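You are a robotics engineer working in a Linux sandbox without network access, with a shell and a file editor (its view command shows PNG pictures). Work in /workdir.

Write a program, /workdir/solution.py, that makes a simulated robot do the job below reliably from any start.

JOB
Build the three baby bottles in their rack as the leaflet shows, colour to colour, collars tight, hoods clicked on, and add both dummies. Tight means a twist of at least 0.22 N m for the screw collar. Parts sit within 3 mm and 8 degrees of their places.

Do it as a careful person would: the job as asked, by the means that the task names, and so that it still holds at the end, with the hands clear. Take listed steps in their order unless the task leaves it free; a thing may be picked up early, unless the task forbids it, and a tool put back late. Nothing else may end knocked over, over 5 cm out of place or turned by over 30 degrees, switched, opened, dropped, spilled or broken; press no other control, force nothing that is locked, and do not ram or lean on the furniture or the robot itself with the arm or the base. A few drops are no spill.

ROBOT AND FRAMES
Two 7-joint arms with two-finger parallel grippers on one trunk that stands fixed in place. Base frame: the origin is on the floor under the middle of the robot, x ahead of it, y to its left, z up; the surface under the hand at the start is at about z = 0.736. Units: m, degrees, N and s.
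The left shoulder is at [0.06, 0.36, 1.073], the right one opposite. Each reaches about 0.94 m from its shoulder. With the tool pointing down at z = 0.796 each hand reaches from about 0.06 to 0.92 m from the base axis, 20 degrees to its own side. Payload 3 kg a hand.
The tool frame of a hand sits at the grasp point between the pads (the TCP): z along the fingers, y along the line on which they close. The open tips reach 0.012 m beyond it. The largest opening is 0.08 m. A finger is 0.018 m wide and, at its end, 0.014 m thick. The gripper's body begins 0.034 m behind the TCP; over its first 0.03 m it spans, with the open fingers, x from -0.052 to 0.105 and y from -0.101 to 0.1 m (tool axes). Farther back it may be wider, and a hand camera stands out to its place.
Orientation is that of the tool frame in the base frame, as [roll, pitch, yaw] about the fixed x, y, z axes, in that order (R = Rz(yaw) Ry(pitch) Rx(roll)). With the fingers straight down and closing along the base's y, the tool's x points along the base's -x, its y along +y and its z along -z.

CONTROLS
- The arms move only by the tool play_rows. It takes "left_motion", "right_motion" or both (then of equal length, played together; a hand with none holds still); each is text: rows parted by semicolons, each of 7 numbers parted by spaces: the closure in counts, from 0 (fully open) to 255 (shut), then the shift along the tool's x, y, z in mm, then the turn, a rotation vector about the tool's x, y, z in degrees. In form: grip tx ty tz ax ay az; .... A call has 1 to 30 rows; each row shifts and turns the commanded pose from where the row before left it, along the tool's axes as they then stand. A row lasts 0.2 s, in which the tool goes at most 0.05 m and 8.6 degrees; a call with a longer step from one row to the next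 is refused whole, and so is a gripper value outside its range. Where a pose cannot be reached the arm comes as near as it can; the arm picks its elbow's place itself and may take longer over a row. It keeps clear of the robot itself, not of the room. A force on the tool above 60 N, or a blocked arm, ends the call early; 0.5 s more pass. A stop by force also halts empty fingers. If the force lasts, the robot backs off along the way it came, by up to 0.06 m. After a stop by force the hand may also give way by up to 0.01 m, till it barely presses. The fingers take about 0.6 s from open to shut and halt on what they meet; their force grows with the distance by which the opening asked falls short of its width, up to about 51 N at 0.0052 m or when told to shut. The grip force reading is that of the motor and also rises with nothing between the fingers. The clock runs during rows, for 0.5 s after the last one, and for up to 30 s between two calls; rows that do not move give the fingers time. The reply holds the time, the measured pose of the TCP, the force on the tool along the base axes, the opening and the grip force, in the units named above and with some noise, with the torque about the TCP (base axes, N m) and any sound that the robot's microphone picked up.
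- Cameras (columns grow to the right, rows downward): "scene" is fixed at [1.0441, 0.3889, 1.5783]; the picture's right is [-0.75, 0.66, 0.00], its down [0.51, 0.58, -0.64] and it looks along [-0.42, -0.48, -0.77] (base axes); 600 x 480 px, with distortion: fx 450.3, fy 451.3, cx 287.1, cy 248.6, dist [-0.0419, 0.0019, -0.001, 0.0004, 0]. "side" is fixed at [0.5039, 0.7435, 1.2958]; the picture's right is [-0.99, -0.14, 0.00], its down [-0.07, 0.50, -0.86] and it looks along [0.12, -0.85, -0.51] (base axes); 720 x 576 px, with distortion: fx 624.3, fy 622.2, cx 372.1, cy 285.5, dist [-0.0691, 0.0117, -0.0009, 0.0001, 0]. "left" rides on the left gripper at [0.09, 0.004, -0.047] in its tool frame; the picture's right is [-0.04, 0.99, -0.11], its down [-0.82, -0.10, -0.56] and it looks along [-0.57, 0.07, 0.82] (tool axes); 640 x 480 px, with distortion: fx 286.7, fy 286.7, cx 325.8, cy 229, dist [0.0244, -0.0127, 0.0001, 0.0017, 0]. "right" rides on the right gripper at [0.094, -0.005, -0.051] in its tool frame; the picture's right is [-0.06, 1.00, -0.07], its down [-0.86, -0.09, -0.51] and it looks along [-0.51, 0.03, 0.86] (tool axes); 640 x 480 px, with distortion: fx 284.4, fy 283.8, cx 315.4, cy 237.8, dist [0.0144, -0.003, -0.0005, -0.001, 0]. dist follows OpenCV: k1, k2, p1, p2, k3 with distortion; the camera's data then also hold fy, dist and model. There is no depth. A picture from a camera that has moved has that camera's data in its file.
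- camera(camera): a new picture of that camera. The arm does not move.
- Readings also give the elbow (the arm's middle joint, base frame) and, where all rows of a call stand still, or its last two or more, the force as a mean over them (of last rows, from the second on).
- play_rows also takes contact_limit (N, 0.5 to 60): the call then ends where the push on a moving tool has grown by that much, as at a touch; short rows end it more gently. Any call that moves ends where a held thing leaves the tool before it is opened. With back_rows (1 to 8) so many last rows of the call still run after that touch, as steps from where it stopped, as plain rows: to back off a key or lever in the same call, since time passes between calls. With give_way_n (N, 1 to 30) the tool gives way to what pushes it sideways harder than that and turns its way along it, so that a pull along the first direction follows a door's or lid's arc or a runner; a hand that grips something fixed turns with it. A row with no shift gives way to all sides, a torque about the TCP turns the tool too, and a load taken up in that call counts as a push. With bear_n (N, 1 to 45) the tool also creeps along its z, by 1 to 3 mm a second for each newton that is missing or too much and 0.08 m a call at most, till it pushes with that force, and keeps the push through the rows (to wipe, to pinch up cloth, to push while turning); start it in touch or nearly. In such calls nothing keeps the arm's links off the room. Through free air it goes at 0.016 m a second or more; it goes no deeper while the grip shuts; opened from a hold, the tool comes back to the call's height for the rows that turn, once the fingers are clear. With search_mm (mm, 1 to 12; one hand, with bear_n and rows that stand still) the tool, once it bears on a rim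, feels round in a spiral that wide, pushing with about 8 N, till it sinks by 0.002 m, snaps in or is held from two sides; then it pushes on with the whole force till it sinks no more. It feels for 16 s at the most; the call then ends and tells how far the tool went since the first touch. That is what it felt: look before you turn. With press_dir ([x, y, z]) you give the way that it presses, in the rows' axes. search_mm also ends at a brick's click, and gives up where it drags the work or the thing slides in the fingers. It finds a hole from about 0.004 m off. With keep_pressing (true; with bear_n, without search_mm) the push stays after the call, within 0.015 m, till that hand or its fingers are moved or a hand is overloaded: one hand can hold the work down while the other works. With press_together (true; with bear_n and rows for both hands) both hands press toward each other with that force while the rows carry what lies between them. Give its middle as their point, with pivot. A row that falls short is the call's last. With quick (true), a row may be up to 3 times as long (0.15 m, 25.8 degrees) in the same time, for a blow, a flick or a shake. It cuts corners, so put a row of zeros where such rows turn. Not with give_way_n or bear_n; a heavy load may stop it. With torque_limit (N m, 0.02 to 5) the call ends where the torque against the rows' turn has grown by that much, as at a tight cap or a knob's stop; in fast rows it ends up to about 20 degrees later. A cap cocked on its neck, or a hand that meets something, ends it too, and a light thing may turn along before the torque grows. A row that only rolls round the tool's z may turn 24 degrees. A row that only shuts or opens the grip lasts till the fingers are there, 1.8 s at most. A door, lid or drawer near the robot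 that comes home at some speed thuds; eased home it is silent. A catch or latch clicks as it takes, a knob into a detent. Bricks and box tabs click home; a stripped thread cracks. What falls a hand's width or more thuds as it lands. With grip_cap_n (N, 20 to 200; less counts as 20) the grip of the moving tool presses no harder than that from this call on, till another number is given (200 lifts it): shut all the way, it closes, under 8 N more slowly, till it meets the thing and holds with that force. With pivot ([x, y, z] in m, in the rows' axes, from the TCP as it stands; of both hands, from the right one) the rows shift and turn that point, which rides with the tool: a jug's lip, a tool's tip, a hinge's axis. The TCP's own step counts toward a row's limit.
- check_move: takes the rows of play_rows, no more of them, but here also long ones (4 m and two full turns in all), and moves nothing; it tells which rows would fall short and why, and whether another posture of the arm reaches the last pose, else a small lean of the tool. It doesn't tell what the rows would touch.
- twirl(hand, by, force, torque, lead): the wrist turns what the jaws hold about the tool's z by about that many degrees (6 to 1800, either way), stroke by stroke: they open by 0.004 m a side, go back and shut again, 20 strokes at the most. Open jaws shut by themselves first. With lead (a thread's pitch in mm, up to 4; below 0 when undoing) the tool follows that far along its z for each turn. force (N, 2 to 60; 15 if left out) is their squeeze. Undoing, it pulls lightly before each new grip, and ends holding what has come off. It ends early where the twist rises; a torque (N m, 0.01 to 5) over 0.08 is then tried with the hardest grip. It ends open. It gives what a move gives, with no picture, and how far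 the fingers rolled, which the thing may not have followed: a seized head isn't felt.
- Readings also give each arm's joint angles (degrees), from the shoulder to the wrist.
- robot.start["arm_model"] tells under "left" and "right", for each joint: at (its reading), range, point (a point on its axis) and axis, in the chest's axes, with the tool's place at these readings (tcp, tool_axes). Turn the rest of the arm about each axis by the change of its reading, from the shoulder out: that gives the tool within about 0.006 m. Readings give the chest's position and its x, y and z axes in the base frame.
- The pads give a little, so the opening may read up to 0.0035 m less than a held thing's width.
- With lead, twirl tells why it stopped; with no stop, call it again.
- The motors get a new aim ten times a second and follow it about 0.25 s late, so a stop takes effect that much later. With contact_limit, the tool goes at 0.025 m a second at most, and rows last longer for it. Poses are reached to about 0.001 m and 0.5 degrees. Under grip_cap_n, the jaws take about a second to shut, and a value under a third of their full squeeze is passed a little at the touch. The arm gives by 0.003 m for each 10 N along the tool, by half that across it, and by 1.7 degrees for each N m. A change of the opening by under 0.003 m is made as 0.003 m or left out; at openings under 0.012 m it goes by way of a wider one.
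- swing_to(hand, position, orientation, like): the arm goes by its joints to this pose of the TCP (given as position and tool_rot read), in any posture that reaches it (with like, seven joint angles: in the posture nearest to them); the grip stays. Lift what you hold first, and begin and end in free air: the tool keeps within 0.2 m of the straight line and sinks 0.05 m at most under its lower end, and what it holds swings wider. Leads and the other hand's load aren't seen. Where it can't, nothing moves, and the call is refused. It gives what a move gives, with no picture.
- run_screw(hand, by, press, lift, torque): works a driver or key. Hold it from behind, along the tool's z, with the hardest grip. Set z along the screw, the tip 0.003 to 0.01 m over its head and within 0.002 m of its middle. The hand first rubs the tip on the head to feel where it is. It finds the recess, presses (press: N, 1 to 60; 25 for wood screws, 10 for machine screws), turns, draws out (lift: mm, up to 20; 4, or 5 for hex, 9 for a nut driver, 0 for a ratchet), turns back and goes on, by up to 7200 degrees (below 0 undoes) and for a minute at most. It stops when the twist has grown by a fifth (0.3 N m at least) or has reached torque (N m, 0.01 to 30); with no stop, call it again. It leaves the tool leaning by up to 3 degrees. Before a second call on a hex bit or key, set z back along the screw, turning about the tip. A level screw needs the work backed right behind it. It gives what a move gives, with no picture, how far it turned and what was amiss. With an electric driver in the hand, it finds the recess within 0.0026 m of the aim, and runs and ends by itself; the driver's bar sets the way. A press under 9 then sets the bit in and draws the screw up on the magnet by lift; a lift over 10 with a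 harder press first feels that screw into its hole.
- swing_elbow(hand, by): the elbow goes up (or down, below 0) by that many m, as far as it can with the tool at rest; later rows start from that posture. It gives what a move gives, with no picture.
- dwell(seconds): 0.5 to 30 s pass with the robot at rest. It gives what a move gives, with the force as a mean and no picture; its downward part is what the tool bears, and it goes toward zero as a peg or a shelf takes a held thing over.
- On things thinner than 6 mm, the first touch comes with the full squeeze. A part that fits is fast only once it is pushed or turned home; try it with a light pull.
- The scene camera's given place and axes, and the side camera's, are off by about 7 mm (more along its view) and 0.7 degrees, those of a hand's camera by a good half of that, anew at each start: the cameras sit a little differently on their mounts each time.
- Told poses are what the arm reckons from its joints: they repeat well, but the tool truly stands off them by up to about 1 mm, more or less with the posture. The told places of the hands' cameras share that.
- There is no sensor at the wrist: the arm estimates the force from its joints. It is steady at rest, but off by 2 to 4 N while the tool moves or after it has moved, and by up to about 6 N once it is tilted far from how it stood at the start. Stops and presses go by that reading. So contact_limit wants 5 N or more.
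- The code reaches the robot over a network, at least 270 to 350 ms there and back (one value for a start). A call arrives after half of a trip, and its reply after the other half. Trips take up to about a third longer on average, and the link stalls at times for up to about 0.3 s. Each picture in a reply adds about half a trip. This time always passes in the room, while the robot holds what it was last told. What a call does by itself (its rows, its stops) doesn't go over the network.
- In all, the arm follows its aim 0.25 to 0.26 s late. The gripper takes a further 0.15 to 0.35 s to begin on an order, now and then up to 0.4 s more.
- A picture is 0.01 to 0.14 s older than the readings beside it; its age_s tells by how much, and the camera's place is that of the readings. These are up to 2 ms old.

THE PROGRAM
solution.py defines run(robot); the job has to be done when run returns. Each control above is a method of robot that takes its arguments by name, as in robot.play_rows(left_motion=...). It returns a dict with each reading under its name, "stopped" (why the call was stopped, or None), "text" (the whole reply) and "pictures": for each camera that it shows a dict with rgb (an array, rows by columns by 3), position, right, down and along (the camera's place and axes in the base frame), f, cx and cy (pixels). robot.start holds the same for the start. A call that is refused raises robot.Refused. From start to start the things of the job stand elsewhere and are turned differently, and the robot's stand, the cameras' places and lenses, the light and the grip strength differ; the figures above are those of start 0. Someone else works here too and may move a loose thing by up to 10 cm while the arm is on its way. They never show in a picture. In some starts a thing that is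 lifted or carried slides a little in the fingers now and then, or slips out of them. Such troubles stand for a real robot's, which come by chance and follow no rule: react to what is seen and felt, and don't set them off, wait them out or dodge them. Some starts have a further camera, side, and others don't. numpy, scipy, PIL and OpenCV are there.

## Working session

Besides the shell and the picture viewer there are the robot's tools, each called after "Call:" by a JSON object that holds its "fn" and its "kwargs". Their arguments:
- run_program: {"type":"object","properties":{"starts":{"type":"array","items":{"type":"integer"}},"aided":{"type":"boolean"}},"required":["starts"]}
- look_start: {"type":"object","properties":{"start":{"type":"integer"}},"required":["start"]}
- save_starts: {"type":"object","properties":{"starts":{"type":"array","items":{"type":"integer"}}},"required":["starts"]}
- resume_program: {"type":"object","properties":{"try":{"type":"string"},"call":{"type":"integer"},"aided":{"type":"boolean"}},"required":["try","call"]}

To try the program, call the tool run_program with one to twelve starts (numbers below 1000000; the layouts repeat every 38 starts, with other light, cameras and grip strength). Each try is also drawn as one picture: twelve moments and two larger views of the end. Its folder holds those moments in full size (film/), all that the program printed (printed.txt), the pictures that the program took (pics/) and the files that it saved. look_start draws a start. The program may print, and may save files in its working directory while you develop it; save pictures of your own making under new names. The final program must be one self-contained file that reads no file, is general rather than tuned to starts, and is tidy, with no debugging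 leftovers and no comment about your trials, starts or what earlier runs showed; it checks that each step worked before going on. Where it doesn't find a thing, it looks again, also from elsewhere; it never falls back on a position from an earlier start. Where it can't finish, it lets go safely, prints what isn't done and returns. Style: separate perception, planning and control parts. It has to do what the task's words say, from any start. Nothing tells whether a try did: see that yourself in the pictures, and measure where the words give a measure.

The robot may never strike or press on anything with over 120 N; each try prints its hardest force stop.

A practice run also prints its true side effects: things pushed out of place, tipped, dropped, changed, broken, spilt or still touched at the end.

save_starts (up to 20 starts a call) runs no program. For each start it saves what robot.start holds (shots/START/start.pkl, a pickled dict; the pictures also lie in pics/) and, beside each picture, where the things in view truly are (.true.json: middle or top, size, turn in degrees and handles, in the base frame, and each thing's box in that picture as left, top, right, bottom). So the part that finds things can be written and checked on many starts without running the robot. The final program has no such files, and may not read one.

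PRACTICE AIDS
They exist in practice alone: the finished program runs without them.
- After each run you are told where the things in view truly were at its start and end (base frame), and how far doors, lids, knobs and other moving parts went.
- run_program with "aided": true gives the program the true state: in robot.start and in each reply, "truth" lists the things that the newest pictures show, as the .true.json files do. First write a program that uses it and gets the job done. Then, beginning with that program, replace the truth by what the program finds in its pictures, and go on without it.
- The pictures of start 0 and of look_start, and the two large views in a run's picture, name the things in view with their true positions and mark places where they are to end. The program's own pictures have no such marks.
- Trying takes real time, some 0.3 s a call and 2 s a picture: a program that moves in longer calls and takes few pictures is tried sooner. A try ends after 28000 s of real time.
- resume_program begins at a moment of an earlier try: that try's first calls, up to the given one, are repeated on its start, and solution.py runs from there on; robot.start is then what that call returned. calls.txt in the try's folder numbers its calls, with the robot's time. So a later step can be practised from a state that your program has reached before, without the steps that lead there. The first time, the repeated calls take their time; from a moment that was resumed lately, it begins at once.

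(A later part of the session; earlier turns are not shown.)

```bash
cd /workdir; cat src/p4_job.py
```

```text
# ----------------------------------------------------------------------------------------------
# The job
# ----------------------------------------------------------------------------------------------

class Job:
    def __init__(self, robot):
        self.hands = [Hand(robot, "left"), Hand(robot, "right")]
        self.scene = Scene(np.mean([hand.pose[1, 3] for hand in self.hands]))
        self.planner = Planner(self.scene, self.hands)
        self.origin = None  # where the part in the hand came from
        self.nudges = itertools.cycle((0, -60, 50))

    def move(self, hand, goal, gap=None):
        """Takes a free way to the goal; tells whether the arm got there."""
        if abs(hand.joints[2]) > 28:
            hand.raise_elbow()
        route = self.planner.route(hand, goal, hand.gap if gap is None else gap)
        if not route:
            return False
        if gap is not None:
            hand.set_opening(gap)
        hand.parked = False
        if not (hand.follow(route) or hand.fell_short):
            hand.check_load()
        if abs(hand.joints[2]) > 35:
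            hand.raise_elbow()
        return hand.off(goal) < 12

    def park(self, hand):
        for _ in range(3):
            hand.parked = hand.parked or self.move(hand, self.planner.home(hand))
            if hand.parked:
                return
            note(" NO HOME", hand.joints)  # dev
            hand.rise(40)
        raise Setback("the arm finds no way back")

    def travel(self, hand, goal, gap=None):
        """Brings the hand to the goal, if need be by way of its waiting place; the other hand makes room."""
        self.park(next(other for other in self.hands if other is not hand))
        if self.move(hand, goal, gap):
            return
        note(" DETOUR", hand.off(goal), hand.joints)  # dev
        self.park(hand)
        if abs(hand.joints[2]) > 15:
            hand.untangle()
        if not self.move(hand, goal, gap):
            hand.arm.missed.append(goal)
            raise Setback("the arm does not get there")

    def views_from(self, hand, poses):
        self.park(next(other for other in self.hands if other is not hand))
        return [hand.look() for pose in poses if self.move(hand, pose, 80) or hand.off(pose) < 80]

    def survey(self, nudge):
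        return [view for hand in sorted(self.hands, key=lambda hand: hand.parked)
                for view in self.views_from(hand, self.planner.survey(hand, nudge))]

    def look_at(self, point):
        hand = min(self.hands, key=lambda hand: abs(norm(point - hand.arm.shoulder) - 600) + 100 * hand.parked)
        return self.views_from(hand, self.planner.viewpoints(hand, point, 3, turning=130))

    def get_bearings(self):
        views = []
        for _ in range(3):
            views = views[-10:] + self.survey(next(self.nudges))
            if self.scene.find_rack(views):
                break
        else:
            raise Setback("the rack is nowhere to be seen")
        for hand in sorted(self.hands, key=lambda hand: hand.parked):
            views += self.views_from(hand, self.planner.viewpoints(hand, self.scene.rack.centre, 5))
        self.scene.take_stock(views)

    def come_down(self, hand, pose, height):
        hand.reach(shift(z=height) @ pose, within=1.3)
        if hand.feel_down(pose) > 3.5:
            raise Setback("something is in the fingers' way")
        hand.reach(pose)

    def pick(self, plan):
        hand = plan.hand
        self.travel(hand, shift(z=HOVER) @ plan.pick.pose, plan.pick.opening)
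        part = self.scene.track(min(self.scene.loose, key=lambda part: norm(part.centre - plan.pick.body.centre)), [hand.look()])
        if not part:
            raise Setback("the part is not where it was")
        pick = lowered_onto(plan.pick.body, plan.pick.pose, part)
        self.come_down(hand, pick, min(HOVER, part.points[:, 2].max() - pick[2, 3] + 22))
        hand.close(22)
        note(" grip", hand.gap, plan.grip.width, hand.force)  # dev
        if not SOFT.get(part.kind, 1) * plan.grip.width - 6 < hand.gap < plan.grip.width + 3.5:
            raise Setback("the fingers missed the part")
        self.scene.loose.remove(part)
        load = np.linalg.inv(hand.pose) @ pick @ np.linalg.inv(plan.grip.pose)
        hand.load, hand.width, self.origin = replace(part, pose=shift(y=-load[1, 3]) @ load), plan.grip.width, part
        hand.rise(HOVER)

    def regard_load(self, hand):
        view = hand.look()
        hand.load.squash = np.clip((hand.gap + 0.5) / hand.width, SOFT.get(hand.load.kind, 1), 1)
        held = self.scene.held(hand.load.moved(view.tool), view)
        if held:
            hand.load = held.moved(np.linalg.inv(view.tool))
        else:
            hand.check_load()
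        return view, held

    def hover(self, hand, pose):
        if abs(step_between(hand.pose, pose)[3:]).max() > 8:
            self.travel(hand, shift(z=20) @ pose)
        hand.reach(pose, within=0.7)

    def line_up(self, hand, step, height):
        """Brings the held part that high over its seat by sight; returns the tool pose that seats it."""
        for _ in range(4):
            view, held = self.regard_load(hand)
            if not held:
                raise Setback("the part has shifted in the fingers")
            seat = self.scene.aim(step, view, [held])
            if not seat:
                raise Setback("the rack is not where it was")
            place = self.planner.delivery(hand, seat, step.below[-1:])
            if place is None:
                raise Setback("the part has shifted too far in the fingers")
            was_there = hand.off(shift(z=height) @ place) < 4
            self.hover(hand, shift(z=height) @ place)
            if was_there:
                break
        return place

    def insert(self, plan, step):
        hand, height = plan.hand, ENTRIES[step.kind] * self.scene.rack.scale + 12
        self.travel(hand, hand.arm.drawn_in(shift(z=height + 20) @ plan.place.pose, least=-6))
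        for nudge in ((0, 0), (0, 0), (1.3, 0), (-1.3, 0), (0, 1.2), (0, -1.2), (2.6, 0), (-2.6, 0)):
            place = self.line_up(hand, step, height) @ shift(*nudge)
            short = hand.feel_down(shift(z=-1.5) @ place) - 1.5
            note(" down", hand.pose[:3, 3] - place[:3, 3], hand.force, hand.gap, hand.heard)  # dev
            if short < (8 if step.kind == "hood" else 3.5):
                break
            hand.reach(shift(z=height + 20) @ place, within=2)
        else:
            raise Setback("the part does not go in")
        hand.open(plan.place.opening)
        hand.rise(50)
        views = [hand.look()]
        self.scene.track_rack(views)
        step.placed = self.scene.is_seated(step, self.scene.sighting(step, views))
        if not step.placed:
            raise Setback("the part does not sit right")

    def set_down(self, hand, approach):
        """Puts the hand's load on the table."""
        self.travel(hand, shift(z=HOVER) @ approach.pose)
        self.regard_load(hand)
        place = self.planner.delivery(hand, approach.body)
        if place is None:
            place = approach.pose
        self.hover(hand, shift(z=25) @ place)
        hand.feel_down(shift(z=-2) @ place)
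        note(" set down", hand.pose[:3, 3] - place[:3, 3], hand.force)  # dev
        self.scene.loose.append(levelled(replace(hand.load.moved(hand.pose), squash=1)))
        hand.open(approach.opening)
        hand.rise(HOVER)
        if not self.scene.track(self.scene.loose[-1], [hand.look()]):
            self.scene.update(self.look_at(approach.body.centre))

    def fish_out(self, plan):
        """Takes a fallen part out of a tight spot, however the fingers get hold of it."""
        hand = plan.hand
        self.travel(hand, shift(z=HOVER) @ plan.pick.pose, plan.pick.opening)
        hand.feel_down(plan.pick.pose)
        hand.close(22)
        hand.load, hand.width, self.origin = plan.pick.body.moved(np.linalg.inv(hand.pose)), plan.grip.width, plan.place.body
        hand.check_load()
        hand.rise(HOVER)
        self.travel(hand, shift(z=HOVER) @ plan.place.pose)
        hand.feel_down(plan.place.pose)
        hand.open(plan.place.opening)
        hand.rise(HOVER)
        self.scene.update(self.look_at(plan.place.body.centre) + self.look_at(plan.pick.body.centre))

    def relay(self, parts, step):
        """Moves one of the parts to a spot, and if it can onto its feet, from which it can be put in."""
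        if plan := self.planner.to_table(parts, step):
            note("RELAY", step.kind, plan.hand.side, plan.cost, plan.grip.lean, plan.place.body.centre, tilt_of(plan.place.body.pose))  # dev
            self.pick(plan)
            self.set_down(plan.hand, plan.place)
        elif plan := self.planner.fishing(parts):
            note("FISH", step.kind, plan.hand.side, plan.cost, plan.grip.lean, plan.place.body.centre)  # dev
            self.fish_out(plan)
        else:
            raise Setback("no hand gets at the part")

    def tighten(self, step):
        collar = self.scene.seat(step)
        thread, opening = (THREAD_START - SEAT_HEIGHTS["collar"]) * collar.scale, 2 * collar.size + 5
        hand, poses = self.planner.stroke(shift(z=-thread) @ collar.pose, lambda lean: top_grip(COLLAR_TOP, collar.scale, lean).pose,
                                          opening, [step, *step.below])
        self.travel(hand, shift(z=45) @ poses[0], opening)
        view = hand.look()
        seat, seen = self.scene.aim(step, view), self.scene.sighting(step, [view])
        if not (seat and self.scene.is_seated(step, seen)):
            raise Setback("the collar is not where it was")
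        poses = frame(seat.centre - collar.centre) @ poses
        wrench = Wrench(hand, poses, seat, np.clip(thread + seen.centre[2] - seat.centre[2], 0, thread + 1))
        self.come_down(hand, shift(z=wrench.height) @ poses[0], 12)
        along_rack = self.scene.rack.pose[:3, 0] * (-1 if step.spot[0] > 0 else 1)
        for angle, harder, enough in ((700, False, 0.32), (0, True, 0.27), (240, True, 0.24)):
            wrench.run_down(angle)
            if wrench.twist(along_rack, harder) > enough:
                break
        else:
            raise Setback("the collar does not get tight")
        hand.rise(40)

    def click(self, step):
        hood = self.scene.seat(step)

        def tips_on_top(lean):
            return shift(z=hood.shape.height * hood.scale) @ DOWN @ turn("y", lean) @ shift(7 * np.sign(lean), 0, -12)

        def has_clicked():
            return any("snap" in hand.heard for hand in self.hands)

        hand, poses = self.planner.stroke(hood.pose, tips_on_top, 0, [step, *step.below])
        press = min(poses, key=hand.off)
        self.travel(hand, shift(z=30) @ press, 0)
        hand.reach(shift(z=12) @ press)
        hand.feel_down(press)
        for force in (20, 33, 45):
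            hand.bear(force, np.zeros((6, 6)))
            note(" press", hand.pose[:3, 3] - press[:3, 3], hand.force, hand.heard)  # dev
            if has_clicked():
                break
        else:
            hand.follow([shift(z=-6) @ hand.pose], stride=1)
        hand.follow([shift(z=45) @ hand.pose], stride=12)
        hand.set_opening(60)
        hand.reach(shift(z=35) @ press, within=3)
        if not has_clicked():
            raise Setback("the hood does not click")

    def make_room_at_posts(self):
        """Slides the empty rack a little, if the posts would be out of reach behind the finished bottles."""
        offset, ring = self.planner.rack_shift(), self.scene.seat(self.scene.steps[1])
        if offset.any():
            opening = RING[1] * ring.scale + 12
            hand, poses = self.planner.stroke(ring.pose, lambda lean: top_grip(RING, ring.scale, lean).pose, opening)
            pose = poses[len(poses) // 2]
            self.travel(hand, shift(z=45) @ pose, opening)
            seat = self.scene.aim(self.scene.steps[1], hand.look())
            if not seat:
                raise Setback("the rack is not where it was")
            self.come_down(hand, frame(seat.centre - ring.centre) @ pose, 25)
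            hand.close(200)
            before = hand.pose
            hand.follow([frame(offset) @ hand.pose], stride=3, contact_limit=20)
            self.scene.rack = self.scene.rack.moved(shift(*(hand.pose - before)[:2, 3]))
            hand.open(opening)
            hand.rise(50)
            self.scene.update(self.look_at(self.scene.rack.centre))

    def clear_rack_sides(self):
        """Moves the parts away that the bottles would hem in."""
        for step in self.scene.steps[:2:-1]:
            for part in self.planner.hemmed_in(step):
                self.carefully(f"the {part.name}", self.relay, [part], step)

    def do(self, step):
        if not (step.placed or self.scene.parts_for(step)):
            self.scene.update(self.survey(next(self.nudges)))
        if not step.placed:
            parts = self.scene.parts_for(step)
            if not parts:
                raise Setback("the part is nowhere to be seen")
            plan = self.planner.to_seat(parts, step)
            if not plan:
                self.relay(parts, step)
                return
            note(step.label, plan.hand.side, plan.cost, "lean", plan.grip.lean)  # dev
            for hand in self.hands:
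                hand.heard = ""
            self.pick(plan)
            self.insert(plan, step)
        if step.kind == "collar":
            self.tighten(step)
        if step.kind == "hood":
            self.click(step)
        step.done = True

    def recover(self):
        """Frees the working hand without dropping anything, and looks at what is around it."""
        hand = min(self.hands, key=lambda hand: (not hand.load, hand.parked))
        spot = np.append(hand.pose[:2, 3], self.scene.level + 30)
        hand.check_load()
        if not hand.load:
            hand.open(hand.gap + 12 * (hand.closure == 255))
        if hand.pose[2, 3] < self.scene.level + 240:
            hand.rise(50)
        if hand.load:
            self.set_down(hand, self.planner.refuge(hand, self.origin))
        self.scene.update(self.look_at(spot))

    def carefully(self, label, action, *arguments):
        for action, arguments in [(action, arguments)] + 4 * [(self.recover, ())]:
            try:
                return action(*arguments)
            except Setback as setback:
                print(f"Setback with {label}: {setback}.")
        raise Setback("the hands can't be freed for another try")

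    def work(self):
        self.get_bearings()
        self.carefully("the rack", self.make_room_at_posts)
        self.clear_rack_sides()
        for tries in (6, 3, 2):
            for step in self.scene.steps:
                for _ in range(tries):
                    if not step.done and all(lower.done for lower in step.below):
                        self.carefully(step.label, self.do, step)
            self.scene.update(self.look_at(self.scene.rack.centre))
            if all(step.done for step in self.scene.steps):
                break

    def withdraw(self, hand):
        """Sets down what the hand may still hold and takes it out of the way."""
        if hand.load:
            hand.feel_down(shift(z=self.scene.level - hand.load.moved(hand.pose).points[:, 2].min()) @ hand.pose)
        if hand.closure == 255:
            hand.open(hand.gap + 14)
            hand.rise(HOVER)
        self.park(hand)

    def run(self):
        for action in [self.work] + [partial(self.withdraw, hand) for hand in self.hands]:
            try:
                action()
            except Setback as setback:
                print(f"Giving up: {setback}.")
        undone = [step.label for step in self.scene.steps if not step.done]
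        print("Not done: " + "; ".join(undone) + "." if undone else "All three bottles are built and both dummies are in.")


def run(robot):
    Job(robot).run()
```

```bash
cd /workdir; cat src/p1c_find.py; cat src/p2a_arm.py
```

```text
def best_views(views, point, others=(), count=5):
    showing = [view for view in views if view.shows(point[None], others)[0]]
    return sorted(showing, key=lambda view: norm(view.eye - point))[:count]


def find_leaflet(chart, level):
    """The leaflet's two boards, from the gap that they leave in the bare table."""
    bare = chart.bare(level)
    beside = np.vstack([patch((5, 60), (215, 260)), patch((5, 60), (-260, -215))])
    foot = chart.best_place([(bare, patch((-30, -5), (-200, 200))), (bare, beside),
                             (-2 * bare, patch((5, 60), (-210, 210)))], range(-50, 51, 2), level)

    def build(values):
        return Body("leaflet", foot @ shift(*values[:2]) @ turn("z", values[2]) @ turn("y", -LEAFLET_LEAN), 1 + values[3])

    front = fit(build, [10, 10, 3, 0.08], chart.views, (20, 20, 12, 8, 4, 2))
    ridge = frame(apply(front.placing, [[305, 0, 0]])[0])
    return [front, front.moved(ridge @ turn("z", 180) @ np.linalg.inv(ridge))]


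def find_strip(chart, level, scale):
    bare = chart.bare(level)
    pose = chart.best_place([(bare, border(140 * scale, 29 * scale)), (-bare, scale * patch((-137, 137), (-26, 26)))],
                            range(0, 180, 3), level)
    views = best_views(chart.views, pose[:3, 3])
    return max((refine(Body("strip", pose @ turn("z", yaw), scale), [5, 5, 0, 0, 0, 2], views, (4, 3, 2, 1))
                for yaw in (0, 180)), key=lambda strip: edge_match(strip, views))


def resting(part, tilt, azimuth, point, level):
    """The part resting at that level, with its coloured portion over or under the point."""
    part = replace(part, pose=turn("z", azimuth) @ turn("y", tilt))
    painted = part.points[np.isin(part.shape.paints, (OWN, PALE, part.colour))].mean(0)
    return part.moved(shift(*(point - painted)[:2], level - part.points[:, 2].min()))


def best_pose(part, point, level, fallen, views, others):
    """The likeness and pose of the part if it stands, or has fallen, at the point."""
    if fallen:
        guesses = [resting(part, tilt, azimuth, point, level)
                   for tilt in FALLEN_TILTS[part.kind] for azimuth in range(0, 360, 15)]
    else:
        guesses = [resting(part, tilt, 0, point, level) for tilt in (0, 180)[:1 + (part.kind in ("collar", "hood"))]]
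        guesses += [guesses[0].moved(shift(z=PLATE))]
    ranked = sorted((slid(guess, 28 if part.kind == "bottle" else 18, views, others) for guess in guesses),
                    key=lambda entry: -entry[0])
    spread = [5, 5, 4, 12, 12, 12] if fallen else [5, 5, 2, 0, 0, 0]
    bodies = [ranked[0][1]] + [refine(guess, spread, views, (3, 2, 1), others)
                               for score, guess in ranked[:3] if score > max(0.12, 0.75 * ranked[0][0])]
    return max(((likeness(body, views, others), body) for body in bodies), key=lambda entry: entry[0])


def gap_between(body, point):
    return norm(body.points - point).min()


def levelled(body):
    """The same turned part, spun about its axis until its y axis is level."""
    axis, tilt = body.pose[:3, 2], tilt_of(body.pose)
    azimuth = np.degrees(np.arctan2(axis[1], axis[0])) if 1 < tilt < 179 else 0
    return replace(body, pose=frame(body.pose[:3, 3]) @ turn("z", azimuth) @ turn("y", tilt))


def find_parts(wanted, chart, level, known):
    """Those of the wanted parts that the chart's views show, beside the known things."""
    wanted, found = list(wanted), []
    peaks = chart.peaks(level, {part.colour for part in wanted})
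    for fallen in (False, True):
        others, matches = known + found, []
        sorts = {(part.kind, part.colour): part for part in wanted}.values()
        for part in sorts:
            points = [point for _, colour, point in peaks if colour == part.colour and all(
                gap_between(other, point) > 11 for other in others if other.kind not in ("strip", "rack"))]
            for point in points[:6 if fallen else 16]:
                views = best_views(chart.views, point, [other for other in others if other.kind == "leaflet"])
                if len(views) > 1:
                    matches.append(best_pose(part, point, level, fallen, views, others))
        for score, body in sorted(matches, key=lambda match: -match[0]):
            same = [part for part in wanted if part.name == body.name]
            if same and score > CONVINCING and all(norm(body.centre - other.centre) > 25 for other in found):
                wanted.remove(same[0])
                found.append(levelled(body))
                note("found", body.name, body.centre, tilt_of(body.pose), score)  # dev
    return found


def find_walls(chart, level):
    """Points on the walls that may rise behind the table's far and left edges."""
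    patches, _ = ndimage.label(ndimage.binary_opening(chart.bare(level) > 0.5, iterations=2))
    table = chart.cells[patches == np.bincount(patches[patches > 0]).argmax()]
    corners = cv2.convexHull(np.float32(table))[:, 0]
    return np.array([(*(start + share * (end - start)), level + height)
                     for start, end in zip(corners, np.roll(corners, -1, 0)) if unit(end - start) @ [-1, 1] > 0.3
                     for share in evenly(0, 1, 30 / norm(end - start)) for height in range(15, 600, 30)])


@dataclass(eq=False)
class Step:
    """One part to add: its place on the rack and the steps that it rests on."""
    kind: str
    colour: int
    spot: tuple
    below: list
    label: str
    placed: bool = False
    done: bool = False


def leaflet_steps():
    steps = []
    for kind in ("bottle", "vent", "teat", "collar", "hood"):
        for colour, spot in RINGS.items():
            steps.append(Step(kind, PAINTS.get(kind, colour), spot, [step for step in steps if step.spot == spot],
                              f"the {kind} at the {COLOUR_NAMES[colour]}ring"))
    return steps + [Step("dummy", PINK, spot, [], f"dummy {number}") for number, spot in enumerate(POSTS, 1)]


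class Scene:
    """What is where, as far as the pictures have shown it."""

    def __init__(self, middle):
        self.middle, self.level = middle, TABLE_LEVEL
        self.steps, self.rack, self.leaflet, self.strip, self.loose = leaflet_steps(), None, [], None, []
        self.walls, self.free_spots = np.zeros((0, 3)), np.zeros((0, 2))

    def seat(self, step):
        """The step's part as it sits once it is in place."""
        height = THREAD_START if step.kind == "collar" and not step.done else SEAT_HEIGHTS[step.kind]
        place = apply(self.rack.placing, [(*step.spot[:2], height)])[0]
        return Body(step.kind, frame(place), self.rack.scale, step.colour)

    def built(self, but=()):
        return [self.seat(step) for step in self.steps if step.placed and step not in but]

    def bodies(self, but=()):
        bodies = [self.rack, self.strip, *self.leaflet, *self.loose]
        return [body for body in bodies if body and body not in but] + self.built(but)

    def parts_for(self, step):
        return [part for part in self.loose if (part.kind, part.colour) == (step.kind, step.colour)]

    def foreseen(self, step, offset=(0, 0, 0)):
        """The scene when that step is due, without the loose parts and with the rack slid by the offset."""
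        scene = copy.copy(self)
        scene.steps, scene.loose, scene.rack = leaflet_steps(), [], self.rack.moved(frame(offset))
        for earlier in scene.steps[:self.steps.index(step)]:
            earlier.placed = earlier.done = True
        return scene

    def missing(self):
        parts = [self.seat(step) for step in self.steps if not step.placed]
        for body in self.loose:
            parts.remove(next(part for part in parts if part.name == body.name))
        return parts

    def chart(self, views):
        return Chart(views, (660, self.middle + 40), (480, 740))

    def find_rack(self, views):
        """Balances the cameras' colours and finds the rack and the leaflet; tells whether the rack is there."""
        cameras = list(dict.fromkeys(view.camera for view in views))
        table = patch((450, 900), (-400, 450))[::3] + [0, self.middle, self.level]
        for camera in cameras:
            shades = np.vstack([view.colours(table[view.shows(table)]) for view in views if view.camera is camera])
            camera.balance(np.median(shades[shades.min(1) >= np.percentile(shades.min(1), 88)], 0), shades)
        for view in views:
            view.develop()
        chart = self.chart(views)
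        rack = calibrate(spot_rack(chart, self.level), views, cameras)
        note("rack", rack.centre, rack.scale, likeness(rack, best_views(views, rack.centre)))  # dev
        if likeness(rack, best_views(views, rack.centre)) < CONVINCING:
            return False
        self.rack, self.level = rack, rack.pose[2, 3]
        self.leaflet, self.walls = find_leaflet(chart, self.level), find_walls(chart, self.level)
        return True

    def take_stock(self, views):
        """Calibrates the cameras for good and finds all the other things."""
        self.rack = calibrate(self.rack, views, list(dict.fromkeys(view.camera for view in views)))
        self.level = self.rack.pose[2, 3]
        for view in views:
            view.develop()
        chart = self.chart(views)
        self.strip = find_strip(chart, self.level, self.rack.scale)
        inland = ndimage.binary_erosion(ndimage.binary_fill_holes(chart.bare(self.level) > 0.5), iterations=15)
        self.free_spots = chart.cells[::4, ::4][inland[::4, ::4]]
        self.loose = find_parts(self.missing(), chart, self.level, self.bodies())

    def update(self, views):
        """Forgets what these views don't bear out, and seeks all that is missing in them."""
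        chart = self.chart(views)
        if len(best_views(views, self.rack.centre)) > 1 and not self.track_rack(views):
            before = self.rack
            self.rack = replace(spot_rack(chart, self.level), scale=before.scale)
            if not self.track_rack(views):
                self.rack = before
        for part in list(self.loose):
            showing = best_views(views, part.centre, self.bodies(but=[part]))
            if len(showing) > 1:
                self.track(part, showing)
        self.review(views)
        self.loose += find_parts(self.missing(), chart, self.level, self.bodies())

    def review(self, views):
        """Checks the top part on each place in the rack, and whether a missing part has landed on its seat."""
        for step in self.steps[::-1]:
            seat = self.seat(step)
            on_top = all(lower.placed for lower in step.below) and not any(
                upper.placed for upper in self.steps if step in upper.below)
            showing = best_views(views, seat.at(seat.shape.height), self.bodies(but=[step, *step.below]))
            if on_top and len(showing) > 1 and (step.placed or seat.name in [part.name for part in self.missing()]):
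                seen = self.sighting(step, showing)
                step.placed = self.is_seated(step, seen)
                step.done = step.placed and step.done
                if seen and not step.placed:
                    self.loose.append(seen)

    def is_seated(self, step, seen):
        if not seen:
            return False
        offset = seen.centre - self.seat(step).centre
        low, high = (-3.5, 3.5) if step.done else {"collar": (-9, 4), "hood": (-3.5, 8)}.get(step.kind, (-3.5, 3.5))
        return bool(norm(offset[:2]) < 4 and low < offset[2] < high and tilt_of(seen.pose) < 7)

    def track_rack(self, views, held=()):
        others = [*self.bodies(but=[self.rack]), *held]
        rack = refine(self.rack, [8, 8, 1, 0, 0, 4], views, (8, 5, 3, 1.5, 0.7, 0.7), others)
        note(" rack", step_between(self.rack.pose, rack.pose)[[0, 1, 2, 5]], likeness(rack, views, others))  # dev
        if likeness(rack, views, others) < CONVINCING:
            return False
        self.rack = rack
        return True

    def track(self, part, views):
        """The loose part as these views show it; if they don't, it is forgotten."""
        self.loose.remove(part)
        others, swing = self.bodies(), 8 * (1 < tilt_of(part.pose) < 179)
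        seen = refine(part, [5, 5, 1, swing, swing, swing], views, (4, 2, 1, 0.5), others)
        note(" track", part.name, seen.centre - part.centre, tilt_of(seen.pose), likeness(seen, views, others))  # dev
        if likeness(seen, views, others) < CONVINCING:
            return None
        self.loose.append(levelled(seen))
        return self.loose[-1]

    def held(self, part, view):
        """The part as it lies between the fingers, or None; it counts as shifted only if that is plain to see."""
        pads = frame(apply(view.tool, [[0, 0, 6]])[0], part.pose[:3, :3])
        sags, best, seen = (0, 5, 11, -5, 20), 0, None
        for doubt, spread, guesses in ((0, [0.1, 2, 1, 0.3, 0.1, 0], [(0, 0)]),
                                       (0.05, [0.1, 2, 4, 0.3, 0.1, 0], itertools.product(sags, [0])),
                                       (0.12, [4, 2, 4, 3, 12, 0], itertools.product(sags, (0, -15, 15)))):
            for sag, swing in guesses if best < 0.45 else ():
                guess = part.moved(pads @ turn("y", swing) @ np.linalg.inv(pads) @ shift(z=-sag))
                body = refine(guess, spread, [view], (4, 2.5, 1.5, 0.8, 0.4)[not doubt:], about=pads)
                score = likeness(body, [view]) - doubt
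                if score > best:
                    best, seen = score, body
        note(" held", part.name, *((seen.centre - part.centre) @ view.tool[:3, :3], np.degrees(seen.pose[:3, 2] - part.pose[:3, 2]) @ view.tool[:3, :2], best, true_off(seen, view.tool))) if seen else None  # dev
        return seen if best > 0.18 else None

    def aim(self, step, view, held=()):
        """Where the step's part belongs, going by the rack and by the part that it fits on; else None."""
        if not self.track_rack([view], held):
            return None
        seat = self.seat(step)
        if not step.below:
            return seat
        guide = next(lower for lower in step.below if lower.kind == GUIDES[step.kind])
        expected, others = self.seat(guide), [*self.bodies(but=[guide]), *held]
        seen = refine(expected, [1, 1, 0, 0, 0, 0], [view], (2, 1, 0.5), others)
        note(" aim", guide.kind, (seen.centre - expected.centre) @ view.tool[:3, :3], likeness(seen, [view], others), edge_match(seen, [view], others), true_off(seen, view.tool))  # dev
        return seat.moved(frame(seen.centre - expected.centre)) if edge_match(seen, [view], others) > 0.25 else seat

    def sighting(self, step, views, held=()):
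        """The step's part as it is seen on or near its seat, or None."""
        seat, others = self.seat(step), [*self.bodies(but=[step]), *held]
        bodies = [refine(seat.moved(shift(z=rise)), [3, 3, 3, 6, 6, 0], views, (3, 2, 1, 0.5), others) for rise in (0, 6, -6)]
        seen = max(bodies, key=lambda body: likeness(body, views, others) + 0.04 * (body is bodies[0]))
        note(" sight", seat.name, seen.centre - seat.centre, tilt_of(seen.pose), likeness(seen, views, others), true_off(seen, np.eye(4)))  # dev
        return levelled(seen) if likeness(seen, views, others) > 0.2 else None


# ----------------------------------------------------------------------------------------------
# Planning
# ----------------------------------------------------------------------------------------------

HOVER = 60
TOP_GRIPS = {"bottle": (93.5, 35.2), "vent": (50.2, 12.7), "teat": (4, 25.2), "collar": (7.5, 44.8),
             "hood": (7, 44.8), "dummy": (31, 16.6)}  # how far down the finger tips go, and the width there
COLLAR_TOP, RING = (19.5, 38.8), (6, 59.6)  # the same for turning a collar and for sliding the rack
SIDE_GRIPS = {"bottle": (50, 50), "vent": (46, 33.8), "teat": (4, 34.6), "collar": (9, 44.8),
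              "hood": (12, 44.8), "dummy": (26, 40.2)}  # where a fallen part may be taken, and the width there
RELEASE_TILTS = {"bottle": {0: 0, 10: 30, 90: 300}, "vent": {0: 0, 72: 150}, "teat": {0: 0, 20: 20, 38: 60, 105: 300},
                 "collar": {0: 0, 18: 20, 34: 50, 100: 300}, "hood": {0: 0, 15: 20, 28: 50, 100: 300},
                 "dummy": {0: 0, 64: 150}}  # the tilts at which a part may be let go on the table, and their costs
ENTRIES = {"bottle": 21, "vent": 45, "teat": 13, "collar": 46, "hood": 35, "dummy": 25}  # how deep each goes in
FOREARM = Block((-380, 55), (-120, 120), (-58, 58))


class Arm:
    """Kinematics of one arm, with its elbow kept upright."""

    def __init__(self, start, side):
        model = start["arm_model"][side]
        chest = frame(1000 * np.array(start["chest position"]), squared_up(np.array(start["chest axes"]).T))
        self.at = np.array(model["at"])
        self.points = apply(chest, 1000 * np.array(model["point"]))
        self.axes = unit(np.array(model["axis"]) @ chest[:3, :3].T)
        self.tool = chest @ frame(1000 * np.array(model["tcp"]), squared_up(np.array(model["tool_axes"]).T))
        self.shoulder = self.points[0]
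        self.low, self.high = np.array(model["range"]).T + [[15], [-15]]
        self.low[3], self.low[5] = 42, 14  # a straight elbow or wrist makes the arm swing about
        self.high[3] += 9
        self.missed = []  # poses that the arm has turned out not to reach

    def forward(self, joints):
        """Tool poses, joint points and joint axes for rows of joint angles."""
        link, points, axes = frame(np.zeros((len(joints), 3))), [], []
        for point, axis, angle in zip(self.points, self.axes, (joints - self.at).T):
            points.append(link[:, :3, :3] @ point + link[:, :3, 3])
            axes.append(link[:, :3, :3] @ axis)
            spin = rotation(angle[:, None] * axis)
            link = link @ frame(point - spin @ point, spin)
        return link @ self.tool, np.stack(points, 1), np.stack(axes, 1)

    def solve(self, poses):
        """Joint angles for the poses, and by how many degrees they keep off the limits."""
        out = poses[:, :3, 3] - 200 * poses[:, :3, 2] - self.shoulder
        joints = np.tile([0.0, 20, 0, 100, 0, 60, -45], (len(poses), 1))
        joints[:, 0] = np.degrees(np.arctan2(out[:, 1], out[:, 0])) * self.axes[0, 2]
        for _ in range(20):
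            tool, points, axes = self.forward(joints)
            twist = Rotation.from_matrix(poses[:, :3, :3] @ tool[:, :3, :3].transpose(0, 2, 1)).as_rotvec()
            error = np.hstack([(poses[:, :3, 3] - tool[:, :3, 3]) / 200, twist])
            slopes = np.concatenate([np.cross(axes, tool[:, None, :3, 3] - points) / 200, axes], 2)
            slopes[:, 2] = 0
            damped = slopes.transpose(0, 2, 1) @ slopes + 1e-3 * np.eye(6)
            joints += np.degrees(slopes @ np.linalg.solve(damped, error[..., None]))[..., 0].clip(-30, 30)
            joints[:, 6] = (joints[:, 6] + 225) % 360 - 225
            joints[:, [3, 5]] = np.maximum(joints[:, [3, 5]], self.low[[3, 5]] - 8)
        off_other_shoulder = norm(points[:, 4, :2] - self.shoulder[:2] * [1, -1])
        spare = np.minimum(np.minimum(joints - self.low, self.high - joints).min(1), (off_other_shoulder - 310) / 4)
        for missed in self.missed:
            spare[norm(step_between(missed, poses) * [1, 1, 0.3, 3, 3, 3]) < 50] = -90
        return joints, np.where(norm(error) < 0.003, spare, -90)

    def forearm(self, joints):
        """Frames at the wrist, with x along the forearm and y along the wrist's hinge."""
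        _, points, axes = self.forward(joints)
        along = unit(points[:, 4] - points[:, 3])
        upward = unit(np.cross(along, axes[:, 5]))
        return frame(points[:, 4], np.stack([along, np.cross(upward, along), upward], -1))

    def sweep(self, start, end):
        """Tool poses, close together, along the even joint motion between two postures."""
        joints = np.linspace(start, end, 2 + int(abs(end - start).max() / 2))
        return self.forward(joints)[0], joints

    def drawn_in(self, pose, least=-3):
        """The pose, brought toward the shoulder as far as it takes to reach it."""
        inward = unit((self.shoulder - pose[:3, 3]) * [1, 1, 0])
        poses = frame(np.outer([*range(0, 300, 10), *range(-10, -150, -10)], inward)) @ pose
        return poses[np.argmax(self.solve(poses)[1] > least)]
```

```bash
cd /workdir; cat src/p2b_plan.py
```

```text
def line(start, end, stride, swing):
    """Poses along the straight way to the end, at most that far apart."""
    step = step_between(start, end)
    count = int(max(norm(step[:3]) / stride, norm(step[3:]) / swing)) + 1
    return start @ motion(np.outer(np.arange(1, count + 1) / count, step))


def thinned(poses):
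    """As few of the poses as full-length rows allow."""
    kept = [poses[0]]
    for pose, following in zip(poses[1:], poses[2:]):
        step = step_between(kept[-1], following)
        if norm(step[:3]) > 47 or norm(step[3:]) > 8.2:
            kept.append(pose)
    return kept + [poses[-1]]


def lowered_onto(held, tool, target):
    """The tool pose that brings the held part to the target, with the least turn."""
    axis, wanted = held.pose[:3, 2], target.pose[:3, 2]
    righting = rotation(unit(np.cross(axis, wanted)) * np.degrees(np.arccos(np.clip(axis @ wanted, -1, 1))))
    return frame(target.pose[:3, 3], righting) @ frame(-held.pose[:3, 3]) @ tool


def spun(pose, point, angles):
    """The pose turned round the vertical through the point."""
    return frame(point) @ turn("z", angles) @ frame(-point) @ pose


def lean_cost(lean):
    return abs(lean) / 6 + lean ** 2 / 200 if abs(lean) < 66 else np.inf


@dataclass(eq=False)
class Grip:
    """A tool pose in a part's frame."""
    pose: np.ndarray
    lean: float
    width: float


def top_grip(place, scale, lean):
    tips, width = scale * np.array(place)
    height = tips + 12 * abs(np.cos(np.radians(lean))) + 9 * abs(np.sin(np.radians(lean)))
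    return Grip(shift(z=height) @ DOWN @ turn("y", lean), lean, width)


def top_grips(part):
    return [top_grip(TOP_GRIPS[part.kind], part.scale, lean)
            for size in (0, 5, 10, 15, *range(20, 93, 8)) for lean in {size, -size}]


def side_grips(part):
    height, width = part.scale * np.array(SIDE_GRIPS[part.kind])
    return [Grip(shift(z=height) @ DOWN @ turn("y", lean) @ shift(z=-4), lean, width)
            for size in range(60, 181, 10) for lean in (size, -size)]


@dataclass
class Approach:
    """How the hand comes down to a body."""
    cost: float = np.inf
    body: Body = None
    pose: np.ndarray = None
    opening: float = 80


@dataclass
class Transfer:
    cost: float
    hand: object
    grip: Grip
    pick: Approach
    place: Approach


class Planner:
    SPINS = np.arange(0, 360, 10)

    def __init__(self, scene, hands):
        self.scene, self.hands = scene, hands

    def obstacles(self, hand, but=(), parked=True):
        """Points on everything that the hand has to keep off, the other arm included."""
        other = next(other for other in self.hands if other is not hand)
        pose = self.home(other) if parked else other.pose
        forearm = other.arm.forearm(other.arm.solve(pose[None])[0] if parked else other.joints[None])[0]
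        points = np.vstack([self.scene.walls, *[body.points for body in self.scene.bodies(but)],
                            *[apply(pose, block.creases[:, 0]) for block in hand_blocks(80)],
                            apply(forearm, FOREARM.skin[::5, :3])])
        points = points[np.argsort(-points[:, 2])]
        return points[np.unique(points // 6, axis=0, return_index=True)[1]]

    def clearance(self, arm, poses, joints, blocks, obstacles, floor):
        """How far, up to 30, the blocks on the tool and the forearm stay from the obstacles and the floor."""
        rooms = []
        for frames, block in [(poses, block) for block in blocks] + [(arm.forearm(joints), FOREARM)]:
            corners = apply(frames, block.corners)
            near = ((obstacles > corners.min((0, 1)) - 30) & (obstacles < corners.max((0, 1)) + 30)).all(1)
            room = block.distance(apply(np.linalg.inv(frames), obstacles[near])).min(1, initial=30)
            rooms.append((room, corners[..., 2].min(1) - floor))
        rooms = np.array(rooms)
        rooms[:2] *= [[3], [12]]  # the finger tips may come that many times closer
        return rooms.min((0, 1))

    def costs(self, hand, poses, gap, rise, obstacles, slack=0):
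        """How awkward it is to come down to each pose from that far above; infinite if it can't be done."""
        joints, spare = hand.arm.solve(np.concatenate([poses, shift(z=rise) @ poses]))
        joints, spare = joints[:len(poses)], spare.reshape(2, -1).min(0)
        costs, able = np.full(len(poses), np.inf), spare > -6 - slack
        if able.any():
            room = self.clearance(hand.arm, poses[able], joints[able], hand_blocks(gap), obstacles, self.scene.level)
            costs[able] = (np.where(room > 3.5 - slack, 250 / room.clip(1, 25) - 10, np.inf)
                           + np.interp(spare[able], (-6, 0, 5, 15), (80, 20, 6, 0))
                           + abs(joints[able, 6] + 30) / 40 + abs(joints[able, 4]) / 15)
        return costs

    def approach(self, hand, body, grip, obstacles, free_to_turn=False):
        """The best way to come down to the body with that grip."""
        if tilt_of(body.pose) < 1:
            heading = np.degrees(np.arctan2(*self.scene.rack.pose[1::-1, 0]))
            places = spun(body.pose, body.centre, heading + self.SPINS)
        elif free_to_turn:
            places = spun(body.pose @ turn("z", 180 * (grip.lean > 0)), body.centre, self.SPINS)
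        else:
            places = body.pose @ turn("z", self.SPINS)
            places = places[abs(places[:, 2, 1]) < 0.35]
        best, poses, points = Approach(), places @ grip.pose, apply(np.linalg.inv(body.pose @ grip.pose), body.points)
        if all(block.distance(points).min() > 3 for block in hand_blocks(0)[4:]):
            for extra, play in ((0, 16), (4, 9)):
                if best.cost > extra + 8:
                    costs = extra + self.costs(hand, poses, grip.width + play, HOVER, obstacles) + 30 * abs(poses[:, 2, 1])
                    if costs.min() < best.cost:
                        index = costs.argmin()
                        best = Approach(costs[index], replace(body, pose=places[index]), poses[index], grip.width + play)
        return best

    def access(self, body):
        """How awkward it is for the better hand to get at an upright body."""
        best, obstacles = np.inf, cache(lambda hand: self.obstacles(hand, but=[body]))
        for grip, hand in itertools.product(top_grips(body), self.hands):
            if lean_cost(grip.lean) < best - 8:
                best = min(best, lean_cost(grip.lean) + self.approach(hand, body, grip, obstacles(hand)).cost)
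        return best

    def transfer(self, parts, grips, targets, support=()):
        """The best way to take one of the parts to one of the targets (cost, body), or None."""
        obstacles = cache(lambda hand, body: self.obstacles(hand, but=[body, *support, *parts[:len(parts) == 1]]))
        approach = cache(lambda hand, body, grip: self.approach(hand, body, grip, obstacles(hand, body), body not in parts))
        options = [(price + 3 * hand.parked + sum(lean_cost(abs(grip.lean) - tilt_of(body.pose)) for body in (part, target)),
                    hand, grip, part, target)
                   for hand, grip, part, (price, target) in itertools.product(self.hands, grips, parts, targets)]
        best, bound = None, np.inf
        for cost, hand, grip, part, target in sorted(options, key=lambda option: option[0]):
            for body in (part, target):
                if cost < bound:
                    cost += approach(hand, body, grip).cost
            if cost < bound:
                best, bound = Transfer(cost, hand, grip, approach(hand, part, grip), approach(hand, target, grip)), cost - 3
        return best

    def to_seat(self, parts, step):
        seat = self.scene.seat(step)
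        return self.transfer(parts, top_grips(seat), [(0, seat)], step.below[-1:])

    def delivery(self, hand, target, support=()):
        """The tool pose, as near as may be to the present one, that brings the hand's load to the target, or None."""
        angles = self.SPINS - 180
        poses = spun(lowered_onto(hand.load.moved(hand.pose), hand.pose, target), target.centre, angles)
        costs = self.costs(hand, poses, hand.gap + 9, 40, self.obstacles(hand, but=support), slack=2)
        costs += abs(angles) / 5 + 30 * (angles != 0)
        return poses[costs.argmin()] if costs.min() < np.inf else None

    def refuge(self, hand, origin):
        """Where the hand's load can be set down: where it came from, else upright or as it hangs on a free spot."""
        held = hand.load.moved(hand.pose)
        places = self.free_places(held, 8)
        places += [resting(place, tilt_of(held.pose), 0, place.centre, self.scene.level) for place in places]
        for place in [origin] * bool(tilt_of(origin.pose) < 1) + places + [origin]:
            pose = self.delivery(hand, place)
            if pose is not None:
                return Approach(0, place, pose, hand.width + 14)
        raise Setback("there is no place to set the part down")

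    def free_places(self, part, count):
        """The part standing on free spots of the table, as near as may be to both arms."""
        spots, places = self.scene.free_spots, []
        taken = np.vstack([body.points[::3, :2] for body in self.scene.bodies(but=[part])])
        room = np.array([norm(taken - spot).min() for spot in spots])
        merit = 2 * np.minimum(room, 120) - np.max([norm(spots - hand.arm.shoulder[:2]) for hand in self.hands], 0)
        for spot in spots[room > 55][np.argsort(-merit[room > 55])]:
            if len(places) < count and all(norm(spot - place.centre[:2]) > 70 for place in places):
                places.append(Body(part.kind, shift(*spot, self.scene.level), part.scale, part.colour))
        return places

    def to_table(self, parts, step):
        """The best way to set one of the parts down, if possible upright, where it is easy to take to its seat."""
        later, targets = Planner(self.scene.foreseen(step), self.hands), []
        for standing in self.free_places(parts[0], 4):
            onward = later.to_seat([standing], later.scene.steps[self.scene.steps.index(step)])
            if onward:
                targets += [(onward.cost + price, resting(standing, tilt, 0, standing.centre, self.scene.level))
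                            for tilt, price in RELEASE_TILTS[step.kind].items()]
        return self.transfer(parts, top_grips(parts[0]) + side_grips(parts[0]), targets)

    def fishing(self, parts):
        """The best way to close the fingers anyhow on one of the fallen parts and take it to a free spot, or None."""
        for part in parts:
            heights = part.points[:, 2]
            lump = Body("collar", shift(*part.centre[:2], heights.min()))
            grips = [top_grip((max(3, np.ptp(heights) - 37), width), 1, lean)
                     for width in (34, 48, 62) for lean in (0, 15, -15, 30, -30, 45, -45)]
            plan = self.transfer([lump], grips, [(0, place) for place in self.free_places(lump, 3)])
            if plan:
                return plan
        return None

    def hemmed_in(self, step):
        """The loose parts for this step that the hands won't get at once the steps before it are done."""
        later = Planner(self.scene.foreseen(step), self.hands)
        return [part for part in self.scene.parts_for(step) if norm(part.centre - self.scene.rack.centre) < 260
                and tilt_of(part.pose) < 1 and later.access(part) > 45]

    def rack_shift(self):
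        """A short slide of the rack, or none, that lets the hands get at both posts beside the finished bottles."""
        def awkwardness(offset):
            later = Planner(self.scene.foreseen(self.scene.steps[-2], offset), self.hands)
            return sum(min(later.access(later.scene.seat(step)), 200) for step in self.scene.steps[-2:])

        rack, options = self.scene.rack, [(awkwardness(np.zeros(3)), np.zeros(3))]
        if options[0][0] > 110:
            around = np.vstack([body.points for body in (self.scene.strip, *self.scene.leaflet, *self.scene.loose)])
            for offset in revolve(42, 0, np.radians(np.arange(120, 241, 20))):
                in_the_way = rack.shape.solids[0].distance(rack.local(around - offset)).min() < 4
                options.append((awkwardness(offset) + 30 + 60 * in_the_way, offset))
        note("shift", *[cost for cost, _ in options])  # dev
        return min(options, key=lambda option: option[0])[1]

    def stroke(self, place, grip_at, gap, but=()):
        """The hand and the longest clockwise run of tool poses, grip_at(lean) each, round an upright place."""
        options = []
        for lean, hand in itertools.product((0, -10, 10, -20, 20, -30, 30), self.hands):
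            if lean and options and min(option[0] for option in options) < abs(lean):
                break
            poses = place @ turn("z", -self.SPINS) @ grip_at(lean)
            costs = self.costs(hand, poses, gap, 45, self.obstacles(hand, but))
            for first in range(36):
                run = list(itertools.takewhile(lambda index: costs[index] < 45, (first + np.arange(25)) % 36))
                if len(run) > 4:
                    cost = abs(lean) + 250 / len(run) - 10 + costs[run].mean() + 3 * hand.parked
                    options.append((cost, hand, poses[run]))
        if not options:
            raise Setback("no hand gets at it")
        return min(options, key=lambda option: option[0])[1:]

    def route(self, hand, goal, gap):
        """Tool poses that lead up, across and down to the goal without touching anything, or None."""
        arm, obstacles = hand.arm, self.obstacles(hand, parked=False)
        blocks = hand_blocks(max(gap, hand.gap)) + [Block((-9, 9), (-gap / 2, gap / 2), (-34, 12))]
        if hand.load:
            blocks.append(Block(*zip(hand.load.points.min(0), hand.load.points.max(0))))
        floor = self.scene.level + (115 if any(not step.placed for step in self.scene.steps[:3]) else 65)

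        def climbs(pose):
            options = []
            for rise in (0, 30, 60, 100, 150, 210, 280):
                top = arm.drawn_in(shift(z=rise) @ pose) if rise else pose
                poses = np.concatenate([[pose], line(pose, top, 15, 4)])
                joints = arm.solve(poses)[0]
                room = self.clearance(arm, poses, joints, blocks, obstacles, self.scene.level)
                if room.min() > min(room[0] - 3, 10):
                    options.append((rise, top, joints[-1]))
            return options

        best = (0, None)
        for up, down in sorted(itertools.product(climbs(hand.pose), climbs(goal)), key=lambda pair: pair[0][0] + pair[1][0]):
            poses, joints = arm.sweep(up[2], down[2])
            room = self.clearance(arm, poses, joints, blocks, obstacles, floor).min()
            if room > best[0]:
                best = (room, [up[1]] * bool(up[0]) + thinned(poses)[1:-1] + [down[1]] * bool(down[0]) + [goal])
            if room > 16:
                break
        return best[1] if best[0] > 4 else None

    def home(self, hand):
        """Where the hand waits while the other one works."""
        outward = np.clip(hand.sign * self.scene.middle - 60, 0, 180) / 5.5
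        return frame(hand.arm.shoulder) @ turn("z", hand.sign * outward) @ shift(370, 0, 150) @ DOWN

    def survey(self, hand, nudge):
        """Tool poses from which the hand's camera overlooks its half of the table, from above the leaflet."""
        poses = []
        for x, y, yaw, lean in ((450, 90, 0, 20), (460, 360, 20, 20), (620, 330, 95, 30), (770, 360, 150, 32), (720, 110, 165, 32)):
            attitude = turn("z", -hand.sign * yaw) @ DOWN @ turn("y", lean)
            eye = np.array([x + nudge, self.scene.middle + 30 + hand.sign * (y + nudge), self.scene.level + 420])
            poses.append(hand.arm.drawn_in(frame(eye - (attitude @ hand.camera.mount)[:3, 3]) @ attitude))
        return [pose for pose, spare in zip(poses, hand.arm.solve(np.array(poses))[1]) if spare > -8]

    def viewpoints(self, hand, target, count, turning=360):
        """Tool poses, unlike each other and well above all parts, from which the camera sees the target."""
        yaw, lean, distance, aside = combinations(range(0, 360, 20), (-20, 0, 20), (260, 330, 400), (0, -0.25))
        attitudes = turn("z", yaw) @ DOWN @ turn("y", lean)
        cameras = attitudes @ hand.camera.mount
        sights = cameras[:, :3, 2] + aside[:, None] * cameras[:, :3, 1]
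        poses = frame(target - distance[:, None] * sights - cameras[:, :3, 3]) @ attitudes
        joints, spare = hand.arm.solve(poses)
        room = self.clearance(hand.arm, poses, joints, hand_blocks(80), self.obstacles(hand), self.scene.level + 130)
        able = np.flatnonzero((spare > 5) & (room > 25) & (abs(joints[:, 6] - hand.joints[6]) < turning))
        if not len(able):
            return []
        traits, chosen = (poses[:, :3, :3] * [1, 1, 3]).reshape(-1, 9), [able[distance[able].argmin()]]
        while len(chosen) < min(count, len(able)):
            chosen.append(able[np.argmax(norm(traits[able, None] - traits[chosen]).min(1) / distance[able])])
        chosen.sort(key=lambda index: joints[index, 6], reverse=bool(hand.joints[6] > joints[chosen, 6].mean()))
        return list(poses[chosen])
```

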